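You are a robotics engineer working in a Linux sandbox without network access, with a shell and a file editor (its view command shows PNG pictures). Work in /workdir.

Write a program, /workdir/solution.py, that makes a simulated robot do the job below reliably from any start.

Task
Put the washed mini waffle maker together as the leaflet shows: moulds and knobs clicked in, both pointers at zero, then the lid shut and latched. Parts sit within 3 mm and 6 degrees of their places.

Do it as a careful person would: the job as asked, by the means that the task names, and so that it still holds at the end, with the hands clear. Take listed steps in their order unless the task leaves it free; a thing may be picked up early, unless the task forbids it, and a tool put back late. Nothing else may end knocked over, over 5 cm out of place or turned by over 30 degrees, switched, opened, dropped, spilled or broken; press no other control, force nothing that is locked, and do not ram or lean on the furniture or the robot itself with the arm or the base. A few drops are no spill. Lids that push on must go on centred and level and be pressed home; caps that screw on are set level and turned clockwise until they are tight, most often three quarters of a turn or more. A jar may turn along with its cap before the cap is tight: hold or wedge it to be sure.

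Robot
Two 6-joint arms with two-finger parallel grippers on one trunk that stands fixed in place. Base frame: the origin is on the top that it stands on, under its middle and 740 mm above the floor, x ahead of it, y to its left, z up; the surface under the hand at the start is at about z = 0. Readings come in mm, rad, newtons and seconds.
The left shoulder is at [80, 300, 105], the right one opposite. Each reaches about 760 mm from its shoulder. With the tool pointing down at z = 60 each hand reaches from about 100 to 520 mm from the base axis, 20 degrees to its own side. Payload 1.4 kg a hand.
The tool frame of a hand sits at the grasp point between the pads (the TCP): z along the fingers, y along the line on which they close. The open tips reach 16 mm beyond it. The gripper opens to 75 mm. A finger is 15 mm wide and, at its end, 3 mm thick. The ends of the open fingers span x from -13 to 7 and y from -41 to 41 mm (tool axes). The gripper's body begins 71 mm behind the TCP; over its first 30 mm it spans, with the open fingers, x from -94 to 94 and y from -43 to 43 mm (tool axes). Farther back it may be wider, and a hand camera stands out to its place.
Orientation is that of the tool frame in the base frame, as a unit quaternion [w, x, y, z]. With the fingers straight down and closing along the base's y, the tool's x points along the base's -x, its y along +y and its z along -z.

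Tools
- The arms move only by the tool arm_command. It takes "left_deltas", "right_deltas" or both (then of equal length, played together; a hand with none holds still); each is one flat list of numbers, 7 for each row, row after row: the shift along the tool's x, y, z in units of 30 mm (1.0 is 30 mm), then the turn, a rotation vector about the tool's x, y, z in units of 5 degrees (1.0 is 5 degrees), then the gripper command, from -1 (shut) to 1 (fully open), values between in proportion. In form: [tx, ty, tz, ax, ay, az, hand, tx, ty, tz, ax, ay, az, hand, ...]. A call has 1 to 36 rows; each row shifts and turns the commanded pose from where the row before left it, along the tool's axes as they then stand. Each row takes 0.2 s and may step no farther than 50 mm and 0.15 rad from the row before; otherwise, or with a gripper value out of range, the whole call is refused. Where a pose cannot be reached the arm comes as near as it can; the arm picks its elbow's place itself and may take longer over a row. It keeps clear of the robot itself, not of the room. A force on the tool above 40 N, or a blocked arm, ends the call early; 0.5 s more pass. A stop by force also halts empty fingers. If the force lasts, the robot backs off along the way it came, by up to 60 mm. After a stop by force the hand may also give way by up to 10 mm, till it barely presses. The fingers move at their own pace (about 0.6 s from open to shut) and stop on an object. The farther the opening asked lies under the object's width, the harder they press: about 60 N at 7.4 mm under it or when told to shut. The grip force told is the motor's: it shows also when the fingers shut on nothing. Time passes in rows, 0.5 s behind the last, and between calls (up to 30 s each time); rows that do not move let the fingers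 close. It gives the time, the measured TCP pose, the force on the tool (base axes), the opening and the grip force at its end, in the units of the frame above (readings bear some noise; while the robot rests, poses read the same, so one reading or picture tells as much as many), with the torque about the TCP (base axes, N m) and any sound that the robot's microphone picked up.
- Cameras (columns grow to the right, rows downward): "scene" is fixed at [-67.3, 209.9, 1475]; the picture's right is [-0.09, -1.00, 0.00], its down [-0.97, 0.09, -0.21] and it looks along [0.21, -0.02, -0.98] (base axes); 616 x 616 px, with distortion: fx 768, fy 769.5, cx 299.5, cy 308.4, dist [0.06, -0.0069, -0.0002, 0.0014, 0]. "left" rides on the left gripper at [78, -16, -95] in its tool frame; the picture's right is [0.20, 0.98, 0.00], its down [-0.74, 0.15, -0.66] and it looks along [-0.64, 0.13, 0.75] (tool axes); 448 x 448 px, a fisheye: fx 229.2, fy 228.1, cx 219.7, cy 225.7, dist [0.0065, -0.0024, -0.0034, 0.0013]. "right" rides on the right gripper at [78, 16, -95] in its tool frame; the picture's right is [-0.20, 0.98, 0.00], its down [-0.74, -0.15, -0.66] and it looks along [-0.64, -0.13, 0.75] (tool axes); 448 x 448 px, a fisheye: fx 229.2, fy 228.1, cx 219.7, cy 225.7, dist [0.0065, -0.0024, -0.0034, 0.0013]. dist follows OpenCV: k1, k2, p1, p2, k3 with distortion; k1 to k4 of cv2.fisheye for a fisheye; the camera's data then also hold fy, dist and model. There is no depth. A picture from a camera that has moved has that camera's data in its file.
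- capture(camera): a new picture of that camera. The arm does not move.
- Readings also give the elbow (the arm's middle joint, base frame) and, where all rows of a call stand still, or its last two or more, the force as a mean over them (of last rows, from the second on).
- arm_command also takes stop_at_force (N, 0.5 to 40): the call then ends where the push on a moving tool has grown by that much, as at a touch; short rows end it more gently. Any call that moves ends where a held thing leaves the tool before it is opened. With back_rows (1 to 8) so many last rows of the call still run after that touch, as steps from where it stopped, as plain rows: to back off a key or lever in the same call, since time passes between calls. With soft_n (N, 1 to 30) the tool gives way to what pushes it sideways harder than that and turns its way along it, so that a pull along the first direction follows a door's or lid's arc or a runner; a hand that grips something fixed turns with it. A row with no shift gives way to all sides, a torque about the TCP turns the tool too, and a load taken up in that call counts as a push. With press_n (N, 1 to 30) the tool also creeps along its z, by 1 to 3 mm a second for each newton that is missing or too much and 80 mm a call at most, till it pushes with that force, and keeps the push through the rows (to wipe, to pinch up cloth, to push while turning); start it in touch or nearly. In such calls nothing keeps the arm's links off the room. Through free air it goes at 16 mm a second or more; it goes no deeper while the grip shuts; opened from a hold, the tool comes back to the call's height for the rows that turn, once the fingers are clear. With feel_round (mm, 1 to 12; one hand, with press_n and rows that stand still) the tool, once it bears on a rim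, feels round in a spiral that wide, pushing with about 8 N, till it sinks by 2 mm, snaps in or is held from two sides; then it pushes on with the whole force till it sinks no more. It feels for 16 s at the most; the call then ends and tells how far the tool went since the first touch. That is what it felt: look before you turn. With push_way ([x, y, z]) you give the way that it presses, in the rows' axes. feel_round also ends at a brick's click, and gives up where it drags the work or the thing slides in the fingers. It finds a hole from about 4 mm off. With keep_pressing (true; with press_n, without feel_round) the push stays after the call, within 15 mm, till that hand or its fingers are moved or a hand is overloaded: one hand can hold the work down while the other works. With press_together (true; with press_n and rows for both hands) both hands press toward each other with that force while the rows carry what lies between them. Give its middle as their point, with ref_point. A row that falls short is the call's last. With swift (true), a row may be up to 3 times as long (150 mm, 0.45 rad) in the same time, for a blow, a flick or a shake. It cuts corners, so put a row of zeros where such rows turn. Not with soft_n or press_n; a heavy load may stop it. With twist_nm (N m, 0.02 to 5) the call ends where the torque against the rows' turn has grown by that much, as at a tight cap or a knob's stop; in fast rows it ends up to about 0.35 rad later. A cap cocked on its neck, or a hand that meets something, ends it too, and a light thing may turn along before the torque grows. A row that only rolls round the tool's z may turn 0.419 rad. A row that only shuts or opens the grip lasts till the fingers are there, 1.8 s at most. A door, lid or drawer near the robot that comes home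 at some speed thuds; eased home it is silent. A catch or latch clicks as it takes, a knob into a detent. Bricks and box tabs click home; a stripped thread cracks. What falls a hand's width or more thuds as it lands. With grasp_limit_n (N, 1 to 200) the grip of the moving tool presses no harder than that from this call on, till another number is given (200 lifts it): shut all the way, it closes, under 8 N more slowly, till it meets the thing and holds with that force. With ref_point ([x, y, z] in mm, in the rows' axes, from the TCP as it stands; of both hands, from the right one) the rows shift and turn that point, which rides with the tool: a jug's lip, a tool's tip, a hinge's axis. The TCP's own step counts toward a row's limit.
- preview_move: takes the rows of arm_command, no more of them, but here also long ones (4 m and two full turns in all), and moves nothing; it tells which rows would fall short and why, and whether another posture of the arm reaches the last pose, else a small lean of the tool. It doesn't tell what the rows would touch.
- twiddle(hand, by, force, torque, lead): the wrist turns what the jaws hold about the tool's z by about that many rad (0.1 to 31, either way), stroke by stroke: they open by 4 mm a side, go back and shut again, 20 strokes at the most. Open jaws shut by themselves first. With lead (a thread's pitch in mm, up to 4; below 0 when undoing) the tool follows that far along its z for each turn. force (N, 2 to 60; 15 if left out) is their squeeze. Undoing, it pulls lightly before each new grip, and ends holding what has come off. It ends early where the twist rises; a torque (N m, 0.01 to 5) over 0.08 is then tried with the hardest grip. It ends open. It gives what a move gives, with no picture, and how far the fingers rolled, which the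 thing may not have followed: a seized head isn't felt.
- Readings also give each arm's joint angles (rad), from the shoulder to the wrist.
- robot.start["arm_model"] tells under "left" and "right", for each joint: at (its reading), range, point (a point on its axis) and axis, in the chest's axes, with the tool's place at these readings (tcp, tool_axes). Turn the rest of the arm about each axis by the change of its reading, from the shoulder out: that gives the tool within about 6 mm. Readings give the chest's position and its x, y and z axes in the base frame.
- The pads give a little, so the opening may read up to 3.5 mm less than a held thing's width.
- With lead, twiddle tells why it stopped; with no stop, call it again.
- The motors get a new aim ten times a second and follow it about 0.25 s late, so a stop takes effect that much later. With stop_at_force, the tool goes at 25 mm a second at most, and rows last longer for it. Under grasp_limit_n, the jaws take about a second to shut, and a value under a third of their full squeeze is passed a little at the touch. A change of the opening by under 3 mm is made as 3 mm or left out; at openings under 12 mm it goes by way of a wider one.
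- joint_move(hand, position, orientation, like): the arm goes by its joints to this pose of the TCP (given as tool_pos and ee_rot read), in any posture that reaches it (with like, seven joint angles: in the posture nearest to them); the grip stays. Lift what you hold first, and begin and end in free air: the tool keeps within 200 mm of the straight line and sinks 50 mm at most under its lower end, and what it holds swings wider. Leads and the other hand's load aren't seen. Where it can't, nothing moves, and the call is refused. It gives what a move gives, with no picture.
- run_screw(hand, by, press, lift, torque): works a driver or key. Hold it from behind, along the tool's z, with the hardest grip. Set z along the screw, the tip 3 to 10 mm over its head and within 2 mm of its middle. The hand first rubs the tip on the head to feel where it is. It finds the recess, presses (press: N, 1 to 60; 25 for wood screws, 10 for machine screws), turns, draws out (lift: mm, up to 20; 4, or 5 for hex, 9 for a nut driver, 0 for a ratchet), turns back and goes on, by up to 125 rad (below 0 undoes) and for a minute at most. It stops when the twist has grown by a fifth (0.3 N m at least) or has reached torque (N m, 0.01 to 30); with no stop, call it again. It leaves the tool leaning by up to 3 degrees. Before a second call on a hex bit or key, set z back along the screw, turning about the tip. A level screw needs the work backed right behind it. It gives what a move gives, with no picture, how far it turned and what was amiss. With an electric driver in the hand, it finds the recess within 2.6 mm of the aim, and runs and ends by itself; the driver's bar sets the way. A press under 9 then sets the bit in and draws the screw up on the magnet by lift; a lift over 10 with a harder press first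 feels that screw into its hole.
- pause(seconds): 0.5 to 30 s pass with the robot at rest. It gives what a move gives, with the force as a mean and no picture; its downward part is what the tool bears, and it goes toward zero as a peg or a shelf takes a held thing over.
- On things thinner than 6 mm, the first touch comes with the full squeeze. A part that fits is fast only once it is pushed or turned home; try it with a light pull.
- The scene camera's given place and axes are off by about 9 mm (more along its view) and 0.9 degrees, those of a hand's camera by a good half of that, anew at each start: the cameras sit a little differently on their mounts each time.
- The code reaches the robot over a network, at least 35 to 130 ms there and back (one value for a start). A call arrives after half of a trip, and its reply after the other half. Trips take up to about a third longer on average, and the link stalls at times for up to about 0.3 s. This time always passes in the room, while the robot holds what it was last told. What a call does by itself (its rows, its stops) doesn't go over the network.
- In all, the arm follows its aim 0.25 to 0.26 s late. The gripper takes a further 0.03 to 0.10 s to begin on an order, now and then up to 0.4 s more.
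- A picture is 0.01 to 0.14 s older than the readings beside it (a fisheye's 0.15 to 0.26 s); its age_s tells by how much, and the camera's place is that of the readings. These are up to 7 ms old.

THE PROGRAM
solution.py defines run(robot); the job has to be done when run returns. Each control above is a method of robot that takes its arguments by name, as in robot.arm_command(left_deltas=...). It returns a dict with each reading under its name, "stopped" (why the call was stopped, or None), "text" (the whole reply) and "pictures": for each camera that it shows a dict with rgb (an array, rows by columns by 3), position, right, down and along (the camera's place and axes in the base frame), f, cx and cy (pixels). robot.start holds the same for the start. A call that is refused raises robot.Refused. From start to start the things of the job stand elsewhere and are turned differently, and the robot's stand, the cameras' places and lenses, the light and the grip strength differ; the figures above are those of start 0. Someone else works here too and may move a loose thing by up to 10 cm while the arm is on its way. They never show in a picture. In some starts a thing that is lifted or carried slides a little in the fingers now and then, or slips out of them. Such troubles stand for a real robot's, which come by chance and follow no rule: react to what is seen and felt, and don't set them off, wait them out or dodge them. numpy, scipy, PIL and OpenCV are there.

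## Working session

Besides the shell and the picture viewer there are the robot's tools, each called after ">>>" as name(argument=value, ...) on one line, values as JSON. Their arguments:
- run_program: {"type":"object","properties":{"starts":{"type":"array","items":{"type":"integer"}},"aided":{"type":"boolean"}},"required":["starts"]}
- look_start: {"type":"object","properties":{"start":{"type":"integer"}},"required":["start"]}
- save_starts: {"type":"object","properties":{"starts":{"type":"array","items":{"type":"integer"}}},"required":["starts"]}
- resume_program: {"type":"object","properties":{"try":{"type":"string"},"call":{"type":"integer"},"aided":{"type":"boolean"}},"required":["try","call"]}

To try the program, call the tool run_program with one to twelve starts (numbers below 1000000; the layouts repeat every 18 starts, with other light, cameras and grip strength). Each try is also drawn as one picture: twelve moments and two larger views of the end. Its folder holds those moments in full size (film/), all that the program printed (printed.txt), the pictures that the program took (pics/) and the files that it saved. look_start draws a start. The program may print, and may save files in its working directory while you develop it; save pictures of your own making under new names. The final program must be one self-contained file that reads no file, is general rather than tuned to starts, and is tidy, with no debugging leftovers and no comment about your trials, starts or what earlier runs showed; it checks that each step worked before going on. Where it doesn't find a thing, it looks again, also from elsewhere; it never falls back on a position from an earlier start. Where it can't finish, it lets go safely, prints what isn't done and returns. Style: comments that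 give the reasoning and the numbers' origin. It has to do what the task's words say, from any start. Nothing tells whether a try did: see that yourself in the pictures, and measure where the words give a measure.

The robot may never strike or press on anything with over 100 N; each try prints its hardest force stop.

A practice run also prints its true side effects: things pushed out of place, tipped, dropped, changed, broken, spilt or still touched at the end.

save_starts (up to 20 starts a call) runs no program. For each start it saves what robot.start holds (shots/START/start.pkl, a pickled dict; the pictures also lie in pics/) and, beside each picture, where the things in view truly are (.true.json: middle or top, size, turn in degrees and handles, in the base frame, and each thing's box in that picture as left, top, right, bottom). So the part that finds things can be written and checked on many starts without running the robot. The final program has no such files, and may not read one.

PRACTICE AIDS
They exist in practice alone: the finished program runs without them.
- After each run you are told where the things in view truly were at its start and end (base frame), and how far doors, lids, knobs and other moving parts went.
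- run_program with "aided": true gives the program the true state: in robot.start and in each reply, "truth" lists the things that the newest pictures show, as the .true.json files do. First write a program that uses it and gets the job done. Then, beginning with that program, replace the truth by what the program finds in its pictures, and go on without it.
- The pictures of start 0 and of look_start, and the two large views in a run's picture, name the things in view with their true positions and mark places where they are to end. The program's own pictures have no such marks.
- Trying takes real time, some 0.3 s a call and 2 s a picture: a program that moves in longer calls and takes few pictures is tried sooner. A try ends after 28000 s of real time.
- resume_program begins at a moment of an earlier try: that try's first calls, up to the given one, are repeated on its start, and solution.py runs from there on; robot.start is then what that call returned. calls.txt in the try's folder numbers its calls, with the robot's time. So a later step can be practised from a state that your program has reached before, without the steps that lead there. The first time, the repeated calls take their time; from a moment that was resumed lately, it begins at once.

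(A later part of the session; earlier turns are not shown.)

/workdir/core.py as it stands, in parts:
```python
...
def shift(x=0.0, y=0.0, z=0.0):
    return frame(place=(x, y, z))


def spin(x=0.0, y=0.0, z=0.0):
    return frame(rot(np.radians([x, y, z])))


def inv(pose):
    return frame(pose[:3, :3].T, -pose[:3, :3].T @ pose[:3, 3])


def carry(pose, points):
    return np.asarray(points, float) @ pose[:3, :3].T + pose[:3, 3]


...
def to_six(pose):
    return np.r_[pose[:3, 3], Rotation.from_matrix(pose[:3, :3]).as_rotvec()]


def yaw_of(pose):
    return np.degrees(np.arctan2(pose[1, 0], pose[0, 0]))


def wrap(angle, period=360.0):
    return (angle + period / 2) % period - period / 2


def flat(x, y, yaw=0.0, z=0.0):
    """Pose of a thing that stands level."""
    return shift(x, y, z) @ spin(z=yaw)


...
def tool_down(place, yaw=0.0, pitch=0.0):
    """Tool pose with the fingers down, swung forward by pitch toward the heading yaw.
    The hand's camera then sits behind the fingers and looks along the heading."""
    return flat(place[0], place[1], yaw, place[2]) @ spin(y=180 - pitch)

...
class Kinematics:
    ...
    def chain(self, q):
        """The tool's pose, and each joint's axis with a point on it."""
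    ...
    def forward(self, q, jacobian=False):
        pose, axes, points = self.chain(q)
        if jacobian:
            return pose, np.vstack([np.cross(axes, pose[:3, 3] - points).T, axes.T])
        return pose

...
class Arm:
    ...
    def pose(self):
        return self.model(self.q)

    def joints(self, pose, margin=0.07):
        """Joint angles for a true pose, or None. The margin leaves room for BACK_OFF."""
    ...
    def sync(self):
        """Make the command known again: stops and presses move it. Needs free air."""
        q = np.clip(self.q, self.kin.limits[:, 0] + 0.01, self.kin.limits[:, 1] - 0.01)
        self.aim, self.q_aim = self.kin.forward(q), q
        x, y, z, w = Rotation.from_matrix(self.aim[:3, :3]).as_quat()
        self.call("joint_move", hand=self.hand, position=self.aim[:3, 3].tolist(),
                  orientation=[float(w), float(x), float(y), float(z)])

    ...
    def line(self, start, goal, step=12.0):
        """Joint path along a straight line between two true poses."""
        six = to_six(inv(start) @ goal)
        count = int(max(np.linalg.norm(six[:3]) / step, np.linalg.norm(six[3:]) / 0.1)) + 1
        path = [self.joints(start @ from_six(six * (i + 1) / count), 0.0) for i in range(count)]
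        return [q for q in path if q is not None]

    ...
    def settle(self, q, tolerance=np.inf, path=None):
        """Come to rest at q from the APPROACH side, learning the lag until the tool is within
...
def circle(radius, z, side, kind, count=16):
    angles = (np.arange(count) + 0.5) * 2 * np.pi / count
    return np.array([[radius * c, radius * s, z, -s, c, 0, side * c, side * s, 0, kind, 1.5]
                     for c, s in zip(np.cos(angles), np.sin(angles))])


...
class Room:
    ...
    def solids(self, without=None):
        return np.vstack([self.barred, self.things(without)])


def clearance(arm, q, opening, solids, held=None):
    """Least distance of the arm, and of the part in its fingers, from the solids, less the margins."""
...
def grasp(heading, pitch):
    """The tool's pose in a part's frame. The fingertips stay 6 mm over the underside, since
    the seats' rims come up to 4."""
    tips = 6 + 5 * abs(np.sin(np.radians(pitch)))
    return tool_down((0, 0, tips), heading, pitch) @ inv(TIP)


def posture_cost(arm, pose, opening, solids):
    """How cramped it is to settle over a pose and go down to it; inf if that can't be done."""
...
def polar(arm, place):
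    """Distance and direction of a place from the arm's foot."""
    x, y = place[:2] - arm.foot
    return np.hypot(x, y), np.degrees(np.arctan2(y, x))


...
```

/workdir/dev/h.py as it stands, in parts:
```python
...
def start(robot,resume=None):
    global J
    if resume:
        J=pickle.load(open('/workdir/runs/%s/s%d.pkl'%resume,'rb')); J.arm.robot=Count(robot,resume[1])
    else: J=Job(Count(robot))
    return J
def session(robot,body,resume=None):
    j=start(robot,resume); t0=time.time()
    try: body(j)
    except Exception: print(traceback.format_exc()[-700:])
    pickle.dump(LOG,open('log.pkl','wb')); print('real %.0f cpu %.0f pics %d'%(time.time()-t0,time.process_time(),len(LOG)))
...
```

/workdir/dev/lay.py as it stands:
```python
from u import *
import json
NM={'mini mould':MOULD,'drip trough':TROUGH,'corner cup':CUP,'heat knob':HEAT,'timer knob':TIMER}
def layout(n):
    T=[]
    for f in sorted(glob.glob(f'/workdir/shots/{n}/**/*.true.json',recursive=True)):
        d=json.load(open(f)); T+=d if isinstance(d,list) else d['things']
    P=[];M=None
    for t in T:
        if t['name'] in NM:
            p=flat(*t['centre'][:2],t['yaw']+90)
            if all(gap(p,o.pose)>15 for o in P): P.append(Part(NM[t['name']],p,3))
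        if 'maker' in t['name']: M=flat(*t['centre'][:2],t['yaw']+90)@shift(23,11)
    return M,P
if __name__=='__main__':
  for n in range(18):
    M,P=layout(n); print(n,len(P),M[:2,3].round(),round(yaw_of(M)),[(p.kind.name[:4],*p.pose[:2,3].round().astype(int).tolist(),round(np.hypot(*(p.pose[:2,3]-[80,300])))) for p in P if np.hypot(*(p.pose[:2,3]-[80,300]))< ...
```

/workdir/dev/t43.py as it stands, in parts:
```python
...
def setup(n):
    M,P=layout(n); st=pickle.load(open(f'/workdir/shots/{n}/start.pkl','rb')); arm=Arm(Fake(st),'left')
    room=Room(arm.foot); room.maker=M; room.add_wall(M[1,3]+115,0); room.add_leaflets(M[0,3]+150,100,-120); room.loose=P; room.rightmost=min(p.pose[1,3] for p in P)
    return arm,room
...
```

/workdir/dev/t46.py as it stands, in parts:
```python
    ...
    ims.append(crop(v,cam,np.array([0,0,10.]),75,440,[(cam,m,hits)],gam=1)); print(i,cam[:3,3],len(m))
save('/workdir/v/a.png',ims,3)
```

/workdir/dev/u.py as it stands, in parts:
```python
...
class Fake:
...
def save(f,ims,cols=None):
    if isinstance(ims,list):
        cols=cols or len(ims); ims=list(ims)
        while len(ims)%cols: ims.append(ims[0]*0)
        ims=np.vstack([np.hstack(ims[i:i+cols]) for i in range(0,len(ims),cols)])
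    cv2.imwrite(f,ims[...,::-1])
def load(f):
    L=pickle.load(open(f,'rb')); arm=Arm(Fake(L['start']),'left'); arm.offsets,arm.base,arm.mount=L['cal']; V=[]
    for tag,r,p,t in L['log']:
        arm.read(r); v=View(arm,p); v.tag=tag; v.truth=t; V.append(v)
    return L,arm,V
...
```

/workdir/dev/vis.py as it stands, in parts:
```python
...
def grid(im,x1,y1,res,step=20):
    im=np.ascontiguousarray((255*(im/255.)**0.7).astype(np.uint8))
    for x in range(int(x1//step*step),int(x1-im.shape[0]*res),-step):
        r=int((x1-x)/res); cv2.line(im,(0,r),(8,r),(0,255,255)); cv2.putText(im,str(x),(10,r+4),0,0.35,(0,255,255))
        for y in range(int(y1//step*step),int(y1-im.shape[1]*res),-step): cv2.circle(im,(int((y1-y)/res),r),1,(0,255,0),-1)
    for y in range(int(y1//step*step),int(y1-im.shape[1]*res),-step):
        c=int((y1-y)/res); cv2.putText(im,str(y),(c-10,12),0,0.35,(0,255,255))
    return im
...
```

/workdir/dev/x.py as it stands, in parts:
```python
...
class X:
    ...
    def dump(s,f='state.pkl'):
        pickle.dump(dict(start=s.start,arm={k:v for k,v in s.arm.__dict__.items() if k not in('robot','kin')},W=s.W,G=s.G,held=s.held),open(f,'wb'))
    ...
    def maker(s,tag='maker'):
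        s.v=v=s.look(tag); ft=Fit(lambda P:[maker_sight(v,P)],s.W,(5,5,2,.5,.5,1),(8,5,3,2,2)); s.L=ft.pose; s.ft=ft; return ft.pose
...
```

View /workdir/start0/pics/000_scene.png

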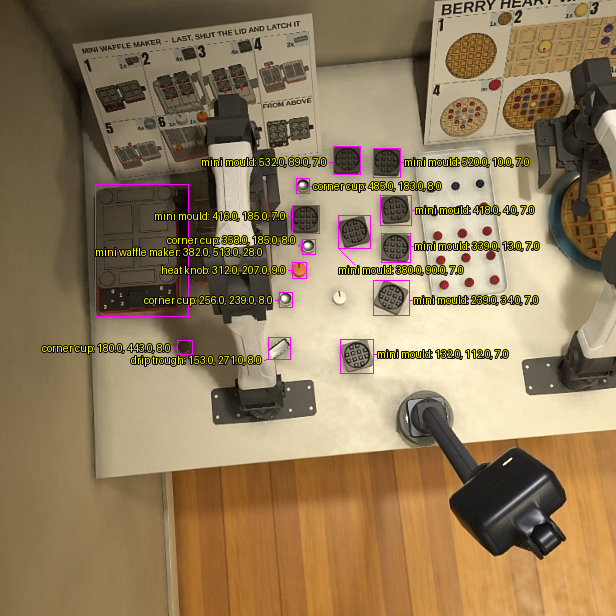

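```bash
cd /workdir && time python dev/t31.py 2>&1 | tail -20; cat dev/u.py
```

```text
_start0 23s | mould 5.7 4.3 5.0 3.4 2.8 3.9 1.2 1.6 | drip t 13.1 0.9 !0.3 | corner 16.2 9.7 8.6 4.1 !0.5 0.3 !0.2 !0.1 | heat k 11.1 | timer  8.9
_start4 22s | mould 7.0 4.2 3.9 8.0 5.1 2.6 1.6 0.6 | drip t 11.9 6.8 | corner 17.2 9.9 10.4 10.3 !0.3 !0.2 !0.2 !0.1 | heat k 4.4 | timer  !5.0
_start7 24s | mould 11.5 7.4 6.8 6.4 3.4 1.0 1.2 0.4 | drip t 6.6 8.5 !0.3 | corner 14.2 11.4 4.2 3.5 !0.7 !0.2 !0.1 | heat k 3.7 | timer  !3.7
start10 20s | mould 5.7 8.4 3.0 4.2 4.3 2.7 0.9 0.6 | drip t 5.9 | corner 7.5 10.0 4.0 2.8 !0.3 !0.1 | heat k 4.0 | timer  !5.7
start18 13s | mould 2.5 2.3 1.4 1.3 1.3 2.2 1.0 1.1 | drip t 2.0 | corner 3.8 3.8 2.9 2.9 !0.2 !0.1 !0.1 | heat k 2.4 | timer  !1.8
start19 15s | mould 1.6 1.7 1.1 1.6 1.7 1.6 0.4 0.4 | drip t 0.8 0.4 | corner 3.9 4.1 2.0 1.7 !0.2 !0.2 | heat k 1.2 | timer  !3.6
start20 12s | mould 1.7 1.9 1.7 1.7 2.1 1.5 0.6 0.7 | drip t 1.5 0.6 !0.2 | corner 2.2 2.3 2.2 4.1 0.3 !0.4 !0.2 !0.4 !0.2 | heat k 1.5 | timer  !1.8
start21 16s | mould 1.6 2.2 2.5 2.8 1.9 2.0 0.6 0.5 | drip t 1.0 3.4 !0.5 | corner 4.1 4.3 3.9 2.0 !0.2 | heat k 3.8 | timer  2.8
start23 14s | mould 1.3 1.4 1.7 1.5 1.1 1.8 0.5 0.4 | drip t 1.7 2.3 | corner 5.8 6.0 2.3 !0.2 !0.2 !0.2 | heat k 3.2 | timer  !0.6
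start24 14s | mould 2.5 1.7 2.8 2.2 2.0 1.0 2.4 1.0 | drip t 2.2 !0.5 !0.2 !0.2 | corner 5.4 5.8 3.9 2.8 !0.2 | heat k 3.2 | timer  3.2
start27 15s | mould 2.7 2.1 2.1 2.4 1.9 1.5 1.1 0.8 | drip t 4.1 0.9 !0.2 !0.1 | corner 5.1 6.0 3.7 2.2 !0.2 !0.2 !0.1 | heat k 1.9 | timer  2.6
start29 12s | mould 2.2 2.2 2.7 2.1 2.1 2.2 1.3 0.5 | drip t 1.7 !0.4 | corner 2.9 3.7 3.3 3.7 !0.3 | heat k 3.1 | timer  !3.1
start30 14s | mould 2.3 1.9 2.3 2.3 2.3 1.9 0.6 0.7 | drip t 1.2 2.7 !0.4 !0.2 !0.1 !0.1 | corner 2.8 2.5 3.4 3.6 !0.3 !0.2 !0.1 | heat k 1.0 | timer  !2.8
start34 16s | mould 2.4 1.5 2.5 1.1 2.1 1.3 1.8 0.8 | drip t 2.9 2.1 | corner 3.7 2.7 2.9 2.7 !0.2 | heat k 0.7 | timer  !1.7
import sys,pickle,glob,time; sys.path.insert(0,'/workdir')
from core import *
np.set_printoptions(precision=2,suppress=True,linewidth=170)
class Fake:
    def __init__(s,start): s.start=start
def draw(view,sights=(),k=2,gam=.7):
    im=cv2.resize((255*(view.rgb/255.)**gam).astype(np.uint8),None,fx=k,fy=k,interpolation=cv2.INTER_CUBIC)
    for s in sights:
        cam,m=s[0],s[1]; hits=s[2] if len(s)>2 and len(s[2])==len(m) else np.ones(len(m),bool)
        for u,h in zip(view.project(cam,m[:,:3]),hits): cv2.circle(im,tuple((((u+.5)*k-.5)*16).astype(int).tolist()),16,(0,255,0) if h else (255,0,255),-1,cv2.LINE_AA,4)
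    return np.ascontiguousarray(im[::-1,::-1])
def save(f,ims,cols=None):
    if isinstance(ims,list):
        cols=cols or len(ims); ims=list(ims)
        while len(ims)%cols: ims.append(ims[0]*0)
        ims=np.vstack([np.hstack(ims[i:i+cols]) for i in range(0,len(ims),cols)])
    cv2.imwrite(f,ims[...,::-1])
def load(f):
    L=pickle.load(open(f,'rb')); arm=Arm(Fake(L['start']),'left'); arm.offsets,arm.base,arm.mount=L['cal']; V=[]
    for tag,r,p,t in L['log']:
        arm.read(r); v=View(arm,p); v.tag=tag; v.truth=t; V.append(v)
    return L,arm,V
def crop(view,cam,pt,half=40,size=320,sights=(),gam=.7):
    u=view.project(cam,pt); k=size/(2*half)
    A=np.array([[-k,0,size/2+k*u[0]],[0,-k,size/2+k*u[1]]])
    im=cv2.warpAffine((255*(view.rgb/255.)**gam).astype(np.uint8),A,(size,size),flags=cv2.INTER_CUBIC)
    for s in sights:
        c,m=s[0],s[1]; hits=s[2] if len(s)>2 and len(s[2])==len(m) else np.ones(len(m),bool)
        for p,h in zip(view.project(c,m[:,:3]),hits): cv2.circle(im,tuple(((A@np.r_[p,1])*16).astype(int).tolist()),24,(0,255,0) if h else (255,0,255),-1,cv2.LINE_AA,4)
    return im
real	2m21.917s
user	4m6.594s
sys	0m3.614s
```

```bash
cd /workdir && grep -n "down\|press\|cost\|TROUBLE" runs/033_start42/notes.txt | cut -c1-150 | head -120
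```

```text
5:33 p15 mould [35. 35.] from [397.7 169.1] cost 4.88 pitch 5.00
12:47 p18   down [-0.3 -0.4  1.2  0.2  0.2  0. ]
13:48 p18   press 12 [ 0.4  0.4 -0.3  0.6 -0.1  0.1] 0
14:49 p18   press 20 [ 0.8  0.7 -1.4  1.1 -0.8  0. ] 0
15:50 p18   press 25 [ 1.2  0.8 -3.8  1.5 -1.3  0.1] 1
19:59 p20 mould [ 35. -35.] from [371.2  91.4] cost 5.01 pitch 5.00
22:64 p21 TROUBLE the fingers closed to 0.0 mm on the mould
23:75 p24 mould [ 35. -35.] from [359.3 157.3] cost 2.64 pitch 5.00
27:81 p25 TROUBLE the left arm was stopped: stopped in row 8 (left hand): the held thing left the tool; the commanded pose is now the measured one
29:90 p28 mould [ 35. -35.] from [359.6 144.7] cost 4.37 pitch 5.00
36:101 p31   down [ 0.  -0.3  0.9 -0.5 -0.2  0. ]
37:102 p31   press 12 [ 0.9  0.  -0.9 -0.1 -0.3  0.1] 0
38:103 p31   press 20 [ 1.3  0.4 -3.3  0.4 -0.9  0.2] 1
42:112 p33 mould [-35.  35.] from [251.8  98.2] cost 7.04 pitch 5.00
49:122 p36   down [-1.  -0.4  3.1 -0.1  0.   0.3]
50:123 p36   press 12 [-0.4  0.2  1.4  0.2  0.   0.5] 0
51:124 p36   press 20 [-0.4  0.6  0.1  0.7 -0.1  0.3] 0
52:125 p36   press 25 [-0.2  0.2 -2.2  1.1 -0.5  0.4] 1
56:134 p38 mould [-35. -35.] from [315.   14.7] cost 6.41 pitch 5.00
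63:144 p41   down [-0.5 -0.3  1.5 -0.3 -0.1 -0.1]
64:145 p41   press 12 [ 0.6  0.2 -0.5 -0.3 -0.2 -0.1] 0
65:146 p41   press 20 [ 0.6  0.7 -1.9  0.1 -0.3 -0.1] 0
66:147 p41   press 25 [ 1.2  1.1 -4.2  0.5 -0.8  0. ] 1
70:156 p43 mould [  35.5 -148.3] from [403.5  11.8] cost 7.77 pitch 5.00
77:170 p46   down [ 0.9  0.3  0.5  0.2 -0.5 -0.1]
78:171 p46   press 12 [ 0.9 -0.3 -1.   0.1 -0.5 -0.1] 0
79:172 p46   press 20 [ 0.8 -0.2 -3.5 -0.1 -0.6 -0.1] 1
83:181 p48 mould [  35.5 -218.3] from [485.8 103.4] cost 6.86 pitch 5.00
90:195 p51   down [-0.4 -0.   2.1  0.3  0.4 -0.1]
91:196 p51   press 12 [-0.4  1.2 -0.1  0.3  0.6  0.2] 0
92:197 p51   press 20 [-1.2  1.6 -1.5  0.6  1.5  0.3] 0
93:198 p51   press 25 [-1.6  1.  -3.5  0.9  1.8  0.3] 1
97:207 p53 mould [ -34.5 -148.3] from [119.3 125.2] cost 17.53 pitch 0.00
104:218 p56   down [ 0.   0.8  0.7  0.5 -0.2  0.3]
105:219 p56   press 12 [ 0.5 -0.7 -1.   0.2 -0.3  0.3] 0
106:220 p56   press 20 [ 0.6 -0.7 -3.   0.1 -0.3  0.3] 1
115:245 p60 mould [ -34.5 -218.3] from [487.8  75.8] cost 6.26 pitch 10.00
122:257 p63   down [-1.3  0.4  0.9  0.5  0.2  0.4]
123:258 p63   press 12 [-0.9  0.1 -1.3  0.5  0.2  0.4] 0
124:259 p63   press 20 [-0.1 -0.1 -3.5  0.5  0.1  0.4] 0
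125:260 p63   press 25 [ 0.3 -0.2 -3.9  0.6 -0.4  0.4] 0
126:261 p63   press 30 [-1.2 -0.3 -6.3  0.6 -0.4  0.4] 0
131:274 p65   down [-0.8 -0.7  0.9  0.2 -0.2  0. ]
132:275 p65   press 12 [-0.1 -0.8 -2.1  0.2 -0.1  0.1] 0
133:276 p65   press 20 [ 0.1 -1.  -3.   0.2 -0.3  0.1] 0
134:277 p65   press 25 [ 0.3 -0.9 -3.8  0.4 -0.8  0.1] 0
135:278 p65   press 30 [-0.2 -1.  -6.9  0.4 -0.8  0.1] 0
144:298 p69   down [-1.2 -0.2  2.4 -0.1  0.2  0.3]
145:299 p69   press 12 [-1.1 -0.9  0.  -0.2  0.5  0.2] 0
146:300 p69   press 20 [-1.  -0.9 -1.  -0.   0.4  0.1] 0
147:301 p69   press 25 [-0.8 -0.6 -2.3 -0.   0.1  0.2] 1
153:322 p77 drip trough [84.  0.] from [174.4 439.2] cost 11.15 pitch 10.00
160:336 p80   down [ 0.7 -0.2  0.4  0.4  0.2  0. ]
161:337 p80   press 6 [ 1.6 -0.4 -1.7  0.4  0.2  0. ] 0
165:365 p92 drip trough [-84.   0.] from [353.2 441.1] cost 16.47 pitch 10.00
169:372 p94 TROUBLE the fingers closed to 0.0 mm on the drip trough
```

```bash
cd /workdir/dev && cat t44.py | head -20; python t44.py 2>&1 | head -50; python - <<'E'
from t43 import *
for n in range(18):
    arm,room=setup(n)
    print(n,'M',room.maker[:2,3].round(),round(yaw_of(room.maker)),[('%s r%.0f a%.0f rel%.0f'%(p.kind.name[:4],*polar(arm,p.pose[:3,3]),wrap(yaw_of(p.pose)+90-polar(arm,p.pose[:3,3])[1],180))) for p in room.loose if polar(arm,p.pose[:3,3])[0]<165], sum(p.kind is TROUGH for p in room.loose))
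print(arm.foot,arm.kin.limits.round(2))
E
```

```text
from t43 import *
arm,room=setup(6); p=[p for p in room.loose if p.kind is TROUGH and polar(arm,p.pose[:3,3])[0]<100][0]
room.loose=[o for o in room.loose if o.kind is not MOULD]
print([(o.kind.name[:4],o.pose[:2,3]) for o in room.loose])
S=room.solids(without=p); az=polar(arm,p.pose[:3,3])[1]
for y in (0,22,-22):
 for roll in (0,45,-45,75,-75,105,-105):
  o=[]
  for lean in range(-54,-10,6):
    pose=tool_down(carry(p.pose,(0,y,6)),az,lean)@spin(z=roll)@inv(TIP); q=arm.joints(pose,0.1)
    o.append('  -  ' if q is None else '%5.0f%s'%(clearance(arm,q,0,S),'*' if posture_cost(arm,pose,0,S)<99 else ' '))
  print(y,roll,*o)
[('drip', array([185., 434.])), ('drip', array([146., 312.])), ('corn', array([226., 325.])), ('corn', array([163., 203.])), ('corn', array([257., 243.])), ('corn', array([485., 194.])), ('heat', array([229., 187.]))]
0 0   -32    -21    -15     -9    -23    -32    -36    -41 
0 45   -34    -21     -8      3     -1    -12    -23    -32 
0 -45   -34    -21    -11      1*     3*     4      4     -4 
0 75   -22    -13     -2      4*     4      1     -8    -17 
0 -75   -22    -11     -5      4*     4      1     -8    -17 
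0 105   -       3*     3*     4      4     -2    -12    -20 
0 -105   -       3*     3*     4      4     -2    -12    -20 
22 0   -32    -21    -15     -8    -22    -32    -36    -41 
22 45   -34    -21     -9     -4      2      4     -5    -13 
22 -45   -34    -21    -13     -6      3*     4     -3    -13 
22 75   -22    -11      3*     4*     4      4     -4    -13 
22 -75   -17    -10     -5      4*     4*     4     -1     -9 
22 105   -       3*     3*     4      4     -5    -14    -22 
22 -105   -      -4      3*     4*     4      4     -3    -12 
-22 0   -32    -21    -15     -4    -17    -29    -36    -41 
-22 45   -34    -21     -8      1    -12    -24    -37    -44 
-22 -45   -34    -21     -8     -3      3      4     -2    -11 
-22 75   -22    -10      2*     4*     4      4     -5    -13 
-22 -75   -21    -11      3*     4*     4      1     -8    -17 
-22 105   -       3*     3*     4*     4      2     -7    -16 
-22 -105   -       3*     3*     4      0     -9    -18    -26 
0 M [405. 523.] -2 ['drip r97 a-17 rel-41'] 2
1 M [406. 405.] 8 ['drip r125 a10 rel56', 'drip r147 a-55 rel-3'] 2
2 M [380. 412.] 9 ['drip r110 a-8 rel-83', 'corn r146 a-65 rel-13'] 2
3 M [413. 518.] -3 ['drip r118 a-29 rel-78'] 2
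4 M [412. 427.] 3 ['corn r158 a-26 rel-39'] 2
5 M [383. 428.] 3 ['drip r116 a-3 rel67'] 2
6 M [405. 498.] -2 ['drip r87 a8 rel84', 'corn r141 a-43 rel-13'] 2
7 M [375. 404.] 9 ['corn r144 a-38 rel-29'] 2
8 M [396. 493.] 6 ['drip r115 a-27 rel-52'] 2
9 M [396. 496.] -2 ['drip r98 a5 rel81', 'corn r155 a12 rel80', 'heat r155 a-37 rel-81'] 2
10 M [394. 424.] 2 ['drip r110 a-47 rel-10', 'heat r153 a-72 rel-27'] 2
11 M [411. 487.] -2 ['corn r141 a56 rel6', 'corn r115 a-0 rel70'] 2
12 M [387. 507.] 13 ['drip r100 a13 rel63', 'corn r162 a-26 rel-83', 'moul r156 a-64 rel-2'] 2
13 M [419. 403.] 2 ['drip r128 a20 rel47', 'corn r143 a-30 rel-56'] 2
14 M [414. 482.] 0 ['drip r137 a39 rel63', 'corn r142 a6 rel55', 'moul r143 a-55 rel-22'] 2
15 M [374. 523.] 6 ['corn r144 a37 rel59', 'heat r107 a-28 rel89'] 2
16 M [414. 418.] -2 ['drip r163 a20 rel58', 'heat r136 a-65 rel-53'] 2
17 M [403. 422.] 5 ['corn r150 a-35 rel-87'] 2
[ 60.1 300. ] [[-2.58  3.02]
 [-1.54  2.06]
 [ 0.42  3.05]
 [-1.54  1.54]
 [ 0.03  3.11]
 [-2.06  2.06]]
```

```bash
cd /workdir/dev && cat > t49.py <<'E'
from t43 import *
def work(n):
    arm,room=setup(n); out=''
    room.loose=[o for o in room.loose if o.kind is not MOULD]
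    for p in room.loose:
        r,az=polar(arm,p.pose[:3,3])
        if p.kind is not TROUGH or r>165: continue
        S=room.solids(without=p); R=[]; 
        for y in (0,18,-18):
          for side in (90,270):
            for mis in range(-50,51,10):
              op=22/np.cos(np.radians(mis))+24*abs(np.tan(np.radians(mis)))+12
              for pitch in range(-42,49,6):
                pose=p.pose@shift(y=y)@grasp(side+mis,pitch)
                c=posture_cost(arm,pose,op,S)
                q=arm.joints(pose,.1)
                if q is not None: R.append((c+abs(mis)/2+abs(pitch)/3+abs(y)/4,clearance(arm,q,op,S),y,side,mis,pitch))
        ok=sorted(x for x in R if x[0]<np.inf)
        out+='%d r%.0f rel%.0f n=%d best %s maxclear %s\n'%(n,r,wrap(yaw_of(p.pose)+90-az,180),len(ok),[tuple(round(float(a)) for a in o) for o in ok[:3]],np.round(max(R,key=lambda x:x[1])[1:]))
    return out
if __name__=='__main__':
    for o in mp.Pool(2).map(work,range(18)): print(o,end='')
E
python t49.py
```

```text
0 r97 rel-41 n=0 best [] maxclear [  4. -18. 270. -10. -36.]
1 r125 rel56 n=15 best [(6, 6, 18, 90, 0, 0), (14, 6, 18, 90, 10, -6), (15, 6, 18, 90, 10, 0)] maxclear [ 6. 18. 90. 20.  6.]
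1 r147 rel-3 n=129 best [(8, 6, 0, 270, 0, -24), (11, 6, -18, 270, 0, -18), (12, 4, 0, 270, 0, -30)] maxclear [  6.   0. 270. -50.  12.]
2 r110 rel-83 n=0 best [] maxclear [  3.  18.  90. -40. -12.]
3 r118 rel-78 n=17 best [(31, 6, 0, 90, -40, -24), (34, 6, 0, 90, -50, -24), (36, 6, -18, 90, -40, -30)] maxclear [  6.   0.  90. -40. -18.]
5 r116 rel67 n=4 best [(16, 3, 18, 90, 0, -12), (18, 6, 18, 90, -10, -6), (19, 4, 18, 90, -10, -12)] maxclear [  6.   0.  90. -20. -12.]
6 r87 rel84 n=0 best [] maxclear [  1.  18.  90. -20. -30.]
8 r115 rel-52 n=4 best [(44, 6, -18, 270, -30, -24), (46, 4, -18, 270, -30, -36), (49, 6, -18, 270, -30, -30)] maxclear [  6. -18. 270. -20. -24.]
9 r98 rel81 n=0 best [] maxclear [  6.  18.  90. -10. -24.]
10 r110 rel-10 n=3 best [(39, 6, -18, 270, 50, -24), (45, 6, -18, 270, 40, -24), (46, 6, -18, 270, 50, -18)] maxclear [  6.   0. 270.  50. -24.]
12 r100 rel63 n=0 best [] maxclear [  6.  18.  90.   0. -24.]
13 r128 rel47 n=18 best [(5, 6, 0, 90, 0, -12), (6, 6, 18, 90, 0, 0), (8, 6, 0, 90, 0, -6)] maxclear [ 6. 18. 90.  0. 12.]
14 r137 rel63 n=146 best [(3, 6, 0, 90, 0, 0), (4, 6, 0, 90, 0, -6), (6, 6, 0, 90, 0, -12)] maxclear [  6. -18.  90.   0. -24.]
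16 r163 rel58 n=318 best [(2, 6, 0, 90, 0, 0), (5, 6, 0, 90, 0, 6), (6, 6, 0, 270, 0, 0)] maxclear [ 6.  0. 90. 20. 36.]
```

```bash
cd /workdir && cat > solution.py <<'E'
import sys; sys.path.insert(0,'/workdir/dev')
from h import *
def body(j):
    arm,room=j.arm,j.room; arm.sync(); rng=np.random.default_rng(0); out=[]
    S=np.array(room.barred[1:]); T=np.array(room.barred[:1])
    q0=arm.joints(tool_down((*(arm.foot+[210,0]),130),0,-15)); arm.settle(q0); 
    while len(out)<700:
        r,az,h,p=rng.uniform(70,150),rng.uniform(-40,30),rng.uniform(-125,125),rng.uniform(-38,45); op=rng.choice([0,40,70]); z=rng.choice([0,0,30,70])
        pose=flat(*arm.foot,az)@shift(r,0,z)@grasp(h,p); q=arm.joints(pose,.04)
        if q is None: continue
        c=clearance(arm,q,op,S)
        if not -30<c<8: continue
        out_=shift(*(carry(spin(z=az),(110,0,40))))@pose; q1=arm.joints(out_,.0)
        if q1 is None: continue
        rows=[]; cur=arm.aim
        for P in [arm.kin.forward((q0+q1)/2),out_,pose]:
            s=to_six(inv(cur)@P); rows+=[*(s[:3]/30),*(np.degrees(s[3:])/5),op/37.5-1]; cur=P
        try: t=arm.robot.r.preview_move(left_deltas=[float(x) for x in rows])['text']
        except arm.robot.Refused as e: t='REF '+str(e)
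        out.append((q,op,c,(r,az,h,p,z),t))
    pickle.dump((out,{k:v for k,v in arm.robot.start.items() if k!='pictures'}),open('prev.pkl','wb'))
    for o in out[:4]: print(round(o[2]),o[4][:260])
def run(robot): session(robot,body)
E
```

```text
(no output)
```

>>> run_program(starts=[6], aided=true)

```text
start 6: the program ran to its end; ended at 1 s after 1 calls; force stops 0; side effects: none; picture: runs/035_start6/film.png
truly, at the start (base frame, mm): mini waffle maker middle [382.0, 488.0, 28.0], turned -92.0 degrees; drip trough middle [185.0, 434.0, 8.0], turned -89.0 degrees; drip trough middle [146.0, 312.0, 8.0], turned -88.0 degrees; corner cup middle [226.0, 325.0, 8.0], turned -70.0 degrees; corner cup middle [163.0, 203.0, 8.0], turned -56.0 degrees; corner cup middle [257.0, 243.0, 8.0], turned -62.0 degrees; corner cup middle [485.0, 194.0, 8.0], turned -94.0 degrees; mini mould middle [264.0, 93.0, 7.0], turned -90.0 degrees; mini mould middle [132.0, 120.0, 7.0], turned -101.0 degrees; mini mould middle [409.0, 163.0, 7.0], turned -99.0 degrees; mini mould middle [327.0, 10.0, 7.0], turned -82.0 degrees; mini mould middle [383.0, 86.0, 7.0], turned -94.0 degrees; mini mould middle [415.0, 8.0, 7.0], turned -93.0 degrees; mini mould middle [495.0, 99.0, 7.0], turned -87.0 degrees; mini mould middle [584.0, 63.0, 7.0], turned -76.0 degrees; heat knob middle [229.0, 187.0, 9.0], turned -72.0 degrees
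truly, at the end (base frame, mm): mini waffle maker middle [382.0, 488.0, 28.0], turned -92.0 degrees; drip trough middle [185.0, 434.0, 8.0], turned -89.0 degrees; drip trough middle [146.0, 312.0, 8.0], turned -88.0 degrees; corner cup middle [226.0, 325.0, 8.0], turned -70.0 degrees; corner cup middle [163.0, 203.0, 8.0], turned -56.0 degrees; corner cup middle [257.0, 243.0, 8.0], turned -62.0 degrees; corner cup middle [485.0, 194.0, 8.0], turned -94.0 degrees; mini mould middle [264.0, 93.0, 7.0], turned -90.0 degrees; mini mould middle [132.0, 120.0, 7.0], turned -101.0 degrees; mini mould middle [409.0, 163.0, 7.0], turned -99.0 degrees; mini mould middle [327.0, 10.0, 7.0], turned -82.0 degrees; mini mould middle [383.0, 86.0, 7.0], turned -94.0 degrees; mini mould middle [415.0, 8.0, 7.0], turned -93.0 degrees; mini mould middle [495.0, 99.0, 7.0], turned -87.0 degrees; mini mould middle [584.0, 63.0, 7.0], turned -76.0 degrees; heat knob middle [229.0, 187.0, 9.0], turned -72.0 degrees
Traceback (most recent call last):
  File "/workdir/dev/h.py", line 43, in session
    try: body(j)
         ~~~~^^^
  File "solution.py", line 6, in body
    q0=arm.joints(tool_down((*(arm.foot+[210,0]),130),0,-15)); arm.settle(q0);
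                                                               ~~~~~~~~~~^^^^
  File "/workdir/core.py", line 324, in settle
    back = q + BACK_OFF
           ~~^~~~~~~~~~
TypeError: unsupported operand type(s) for +: 'NoneType' and 'float'

real 0 cpu 0 pics 0
```

```bash
cd /workdir && sed -i 's/tool_down((\*(arm.foot+\[210,0\]),130),0,-15)/tool_down((*(arm.foot+[230,0]),110),0,8)/' solution.py && cd dev && python -c "
from t43 import *
arm,room=setup(6); print(arm.joints(tool_down((*(arm.foot+[230,0]),110),0,8)))
for z in (60,100,130,150): print(z,[p for p in range(-30,30,3) if arm.joints(tool_down((*(arm.foot+[230,0]),z),0,p)) is not None][0])"
```

```text
[ 0.   -0.12  1.98  1.14  1.57  0.  ]
60 -27
100 -15
130 -9
150 -3
```

>>> run_program(starts=[6], aided=true)

```text
start 6: the program ran to its end; ended at 50 s after 702 calls; force stops 0; side effects: none; picture: runs/036_start6/film.png
truly, at the start (base frame, mm): mini waffle maker middle [382.0, 488.0, 28.0], turned -92.0 degrees; drip trough middle [185.0, 434.0, 8.0], turned -89.0 degrees; drip trough middle [146.0, 312.0, 8.0], turned -88.0 degrees; corner cup middle [226.0, 325.0, 8.0], turned -70.0 degrees; corner cup middle [163.0, 203.0, 8.0], turned -56.0 degrees; corner cup middle [257.0, 243.0, 8.0], turned -62.0 degrees; corner cup middle [485.0, 194.0, 8.0], turned -94.0 degrees; mini mould middle [264.0, 93.0, 7.0], turned -90.0 degrees; mini mould middle [132.0, 120.0, 7.0], turned -101.0 degrees; mini mould middle [409.0, 163.0, 7.0], turned -99.0 degrees; mini mould middle [327.0, 10.0, 7.0], turned -82.0 degrees; mini mould middle [383.0, 86.0, 7.0], turned -94.0 degrees; mini mould middle [415.0, 8.0, 7.0], turned -93.0 degrees; mini mould middle [495.0, 99.0, 7.0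], turned -87.0 degrees; mini mould middle [584.0, 63.0, 7.0], turned -76.0 degrees; heat knob middle [229.0, 187.0, 9.0], turned -72.0 degrees
truly, at the end (base frame, mm): mini waffle maker middle [382.0, 488.0, 28.0], turned -92.0 degrees; drip trough middle [185.0, 434.0, 8.0], turned -89.0 degrees; drip trough middle [146.0, 312.0, 8.0], turned -88.0 degrees; corner cup middle [226.0, 325.0, 8.0], turned -70.0 degrees; corner cup middle [163.0, 203.0, 8.0], turned -56.0 degrees; corner cup middle [257.0, 243.0, 8.0], turned -62.0 degrees; corner cup middle [485.0, 194.0, 8.0], turned -94.0 degrees; mini mould middle [264.0, 93.0, 7.0], turned -90.0 degrees; mini mould middle [132.0, 120.0, 7.0], turned -101.0 degrees; mini mould middle [409.0, 163.0, 7.0], turned -99.0 degrees; mini mould middle [327.0, 10.0, 7.0], turned -82.0 degrees; mini mould middle [383.0, 86.0, 7.0], turned -94.0 degrees; mini mould middle [415.0, 8.0, 7.0], turned -93.0 degrees; mini mould middle [495.0, 99.0, 7.0], turned -87.0 degrees; mini mould middle [584.0, 63.0, 7.0], turned -76.0 degrees; heat knob middle [229.0, 187.0, 9.0], turned -72.0 degrees
-11 left hand would fall short: row 3 (row 3: the arm would meet the robot's body; short by 13.0 mm and 0.0 rad; no clear posture reaches the last pose from here; it does with the tool turned by [0.157, 0.14, 0.157] rad about the base axes)
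3 every row is in reach
-15 every row is in reach
-19 every row is in reach
real 67 cpu 6 pics 0
```

```bash
cd /workdir/dev && cat > t50.py <<'E'
from t43 import *
import re,collections
out,st=pickle.load(open('/workdir/runs/036_start6/prev.pkl','rb')); arm=Arm(Fake(st),'left')
print(collections.Counter(re.sub(r'[-\d.]+','#',o[4])[:95] for o in out))
bad=np.array(['row 3' in o[4] for o in out]); short=np.array([float((re.findall(r'row 3: [^;]*; short by ([\d.]+)',o[4]) or [0])[0]) for o in out])
def feats(q,op):
    P,axes,pts=arm.kin.chain(q); f={}
    def rr(X): X=carry(P,np.array(X,float)); r=np.hypot(*(X[:,:2]-arm.foot).T); i=r.argmin(); return r[i],X[i,2]
    f['cam']=rr([(78,-16,-95)]); f['plate']=rr([(x,y,z) for x in np.linspace(-94,8,6) for y in np.linspace(-43,43,5) for z in (-62,-82)])
    f['fing']=rr(np.vstack([(FINGER[:,:3]+[0,op/2,0])*[1,s,1] for s in (1,-1)])); f['cyl']=rr([(-44,0,z) for z in (-100,-130,-160)])
    return f
F=[feats(o[0],o[1]) for o in out]
if __name__=='__main__':
  import matplotlib; matplotlib.use('Agg'); import matplotlib.pyplot as pl
  fig,ax=pl.subplots(1,4,figsize=(15,4.5))
  for a,k in zip(ax,F[0]):
    X=np.array([f[k] for f in F]); a.scatter(*X.T,c=np.where(bad,'r','g'),s=6); a.set_title(k); a.set_xlim(30,150); a.grid()
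  pl.tight_layout(); pl.savefig('/workdir/v/a.png',dpi=75)
E
python t50.py
```

```text
Counter({"left hand would fall short: row # (row #: the arm would meet the robot's body; short by # mm an": 400, 'every row is in reach': 300})Traceback (most recent call last):
  File "/workdir/dev/t50.py", line 14, in <module>
    import matplotlib; matplotlib.use('Agg'); import matplotlib.pyplot as pl
    ^^^^^^^^^^^^^^^^^
ModuleNotFoundError: No module named 'matplotlib'
```

View /workdir/v/a.png

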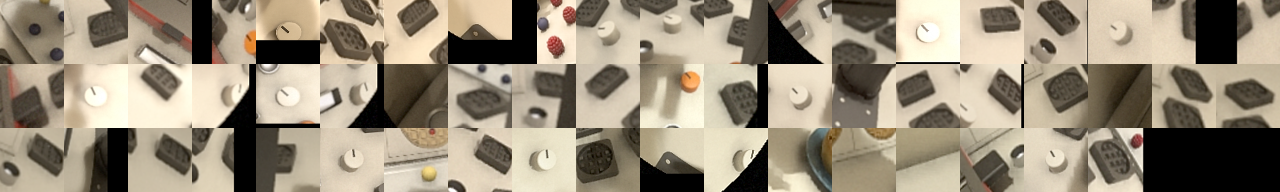

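```bash
cd /workdir/dev && python - <<'E'
from t50 import *
ims=[]
for k in F[0]:
    im=np.full((340,300,3),255,np.uint8)
    for r in range(40,160,20): cv2.line(im,(int((r-30)*2.4),0),(int((r-30)*2.4),340),(200,200,200)); cv2.putText(im,str(r),(int((r-30)*2.4),335),0,.35,(0,0,0))
    for z in range(0,260,50): cv2.line(im,(0,int(320-z*1.25)),(300,int(320-z*1.25)),(200,200,200)); cv2.putText(im,str(z),(0,int(320-z*1.25)),0,.35,(0,0,0))
    for f,b in sorted(zip(F,bad),key=lambda t:-int(t[1])): cv2.circle(im,(int((f[k][0]-30)*2.4),int(320-f[k][1]*1.25)),2,(255,0,0) if b else (0,150,0),-1)
    cv2.putText(im,k,(200,15),0,.5,(0,0,0)); ims.append(im)
save('/workdir/v/a.png',ims)
E
```

```text
Counter({"left hand would fall short: row # (row #: the arm would meet the robot's body; short by # mm an": 400, 'every row is in reach': 300})
```

View /workdir/v/a.png

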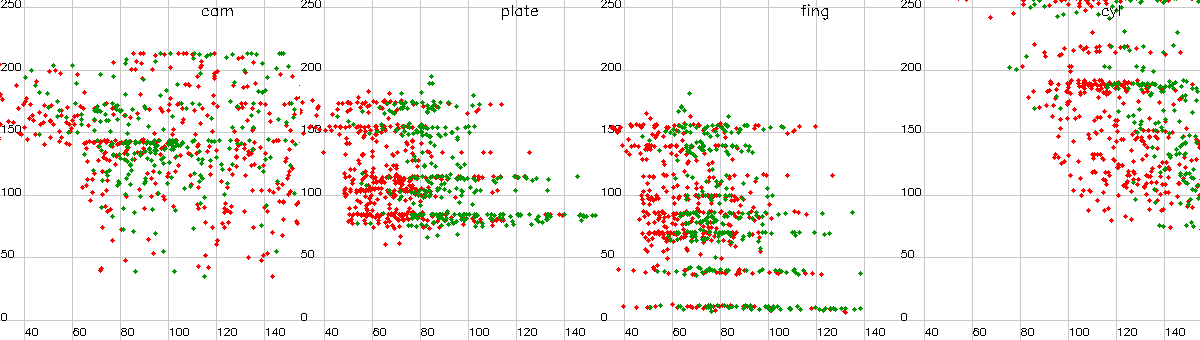

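```bash
cd /workdir/dev && cat > t51.py <<'E'
from t50 import *
from scipy.optimize import minimize
P=np.array([arm.kin.forward(o[0]) for o in out]); op=np.array([o[1] for o in out]); q=np.array([o[0] for o in out])
print('rows',collections.Counter(re.findall(r'short: row (\d)',o[4])[0] for o in out if 'short' in o[4]))
P[:,:2,3]-=arm.foot; R=np.array([spin(z=np.degrees(a)) for a in q[:,0]]); P=R@P   # frame turning with J1
def dist(v):
    x0,z0,z1=v[:3]; S=v[3:].reshape(-1,4); X=np.einsum('nij,kj->nki',P[:,:3,:3],S[:,:3])+P[:,None,:3,3]
    return np.sqrt((X[...,0]-x0)**2+X[...,1]**2+(X[...,2]-np.clip(X[...,2],z0,z1))**2)-S[:,3]
def loss(v,v0): return np.logaddexp(0,np.where(bad,1,-1)*dist(v).min(1)/1.5).sum()+(((v-v0)/30)**2).sum()
for init in ([[78,-16,-95,70],[-80,35,-75,75],[-80,-35,-75,75],[0,35,-75,75],[0,-35,-75,75],[-10,0,-20,60]],
             [[78,-16,-95,70],[-60,30,-85,85],[-60,-30,-85,85],[-20,30,-85,85],[-20,-30,-85,85],[0,0,0,50]]):
  for zz in ((20,100),(60,140)):
    v0=np.r_[0,zz,np.ravel(init)]; r=minimize(loss,v0,args=(v0,),method='L-BFGS-B'); d=dist(r.x)
    print(round(r.fun),'wrong',((d.min(1)<0)!=bad).sum(),r.x[:3].round(),r.x[3:].reshape(-1,4).round().tolist(),np.bincount(d.argmin(1)[bad]))
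c=np.array([o[2] for o in out])
for lo in range(-30,10,4): m=(c>=lo)&(c<lo+4); print(lo,m.sum(),round(bad[m].mean(),2),end=' | ')
E
python t51.py
```

```text
Counter({"left hand would fall short: row # (row #: the arm would meet the robot's body; short by # mm an": 400, 'every row is in reach': 300})
rows Counter({'3': 400})
159 wrong 52 [ 31.  11. 120.] [[76.0, -16.0, -91.0, 56.0], [-77.0, 30.0, -76.0, 74.0], [-65.0, -24.0, -74.0, 74.0], [-11.0, 41.0, -62.0, 59.0], [-12.0, -33.0, -70.0, 66.0], [-14.0, -15.0, 4.0, 69.0]] [ 68  16  18 135 112  51]
155 wrong 48 [ 34.  52. 122.] [[74.0, -16.0, -92.0, 55.0], [-77.0, 29.0, -79.0, 73.0], [-65.0, -24.0, -77.0, 72.0], [-13.0, 40.0, -63.0, 58.0], [-10.0, -43.0, -72.0, 54.0], [-3.0, -21.0, -16.0, 60.0]] [ 74  16  19 136 102  53]
169 wrong 59 [ 29.  -3. 116.] [[75.0, -16.0, -87.0, 57.0], [-70.0, 22.0, -76.0, 81.0], [-57.0, -18.0, -74.0, 81.0], [-12.0, 41.0, -60.0, 61.0], [-15.0, -16.0, -64.0, 83.0], [-16.0, -6.0, 27.0, 63.0]] [ 73  17  17 131 157   5]
160 wrong 50 [ 32.  54. 120.] [[75.0, -16.0, -90.0, 56.0], [-70.0, 22.0, -80.0, 79.0], [-58.0, -17.0, -77.0, 79.0], [-13.0, 40.0, -62.0, 60.0], [-11.0, -36.0, -67.0, 63.0], [12.0, -23.0, -13.0, 51.0]] [ 72  16  20 136 122  34]
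-30 89 0.96 | -26 62 0.85 | -22 85 0.79 | -18 91 0.69 | -14 73 0.49 | -10 76 0.47 | -6 78 0.31 | -2 67 0.31 | 2 55 0.22 | 6 24 0.12 | 
```

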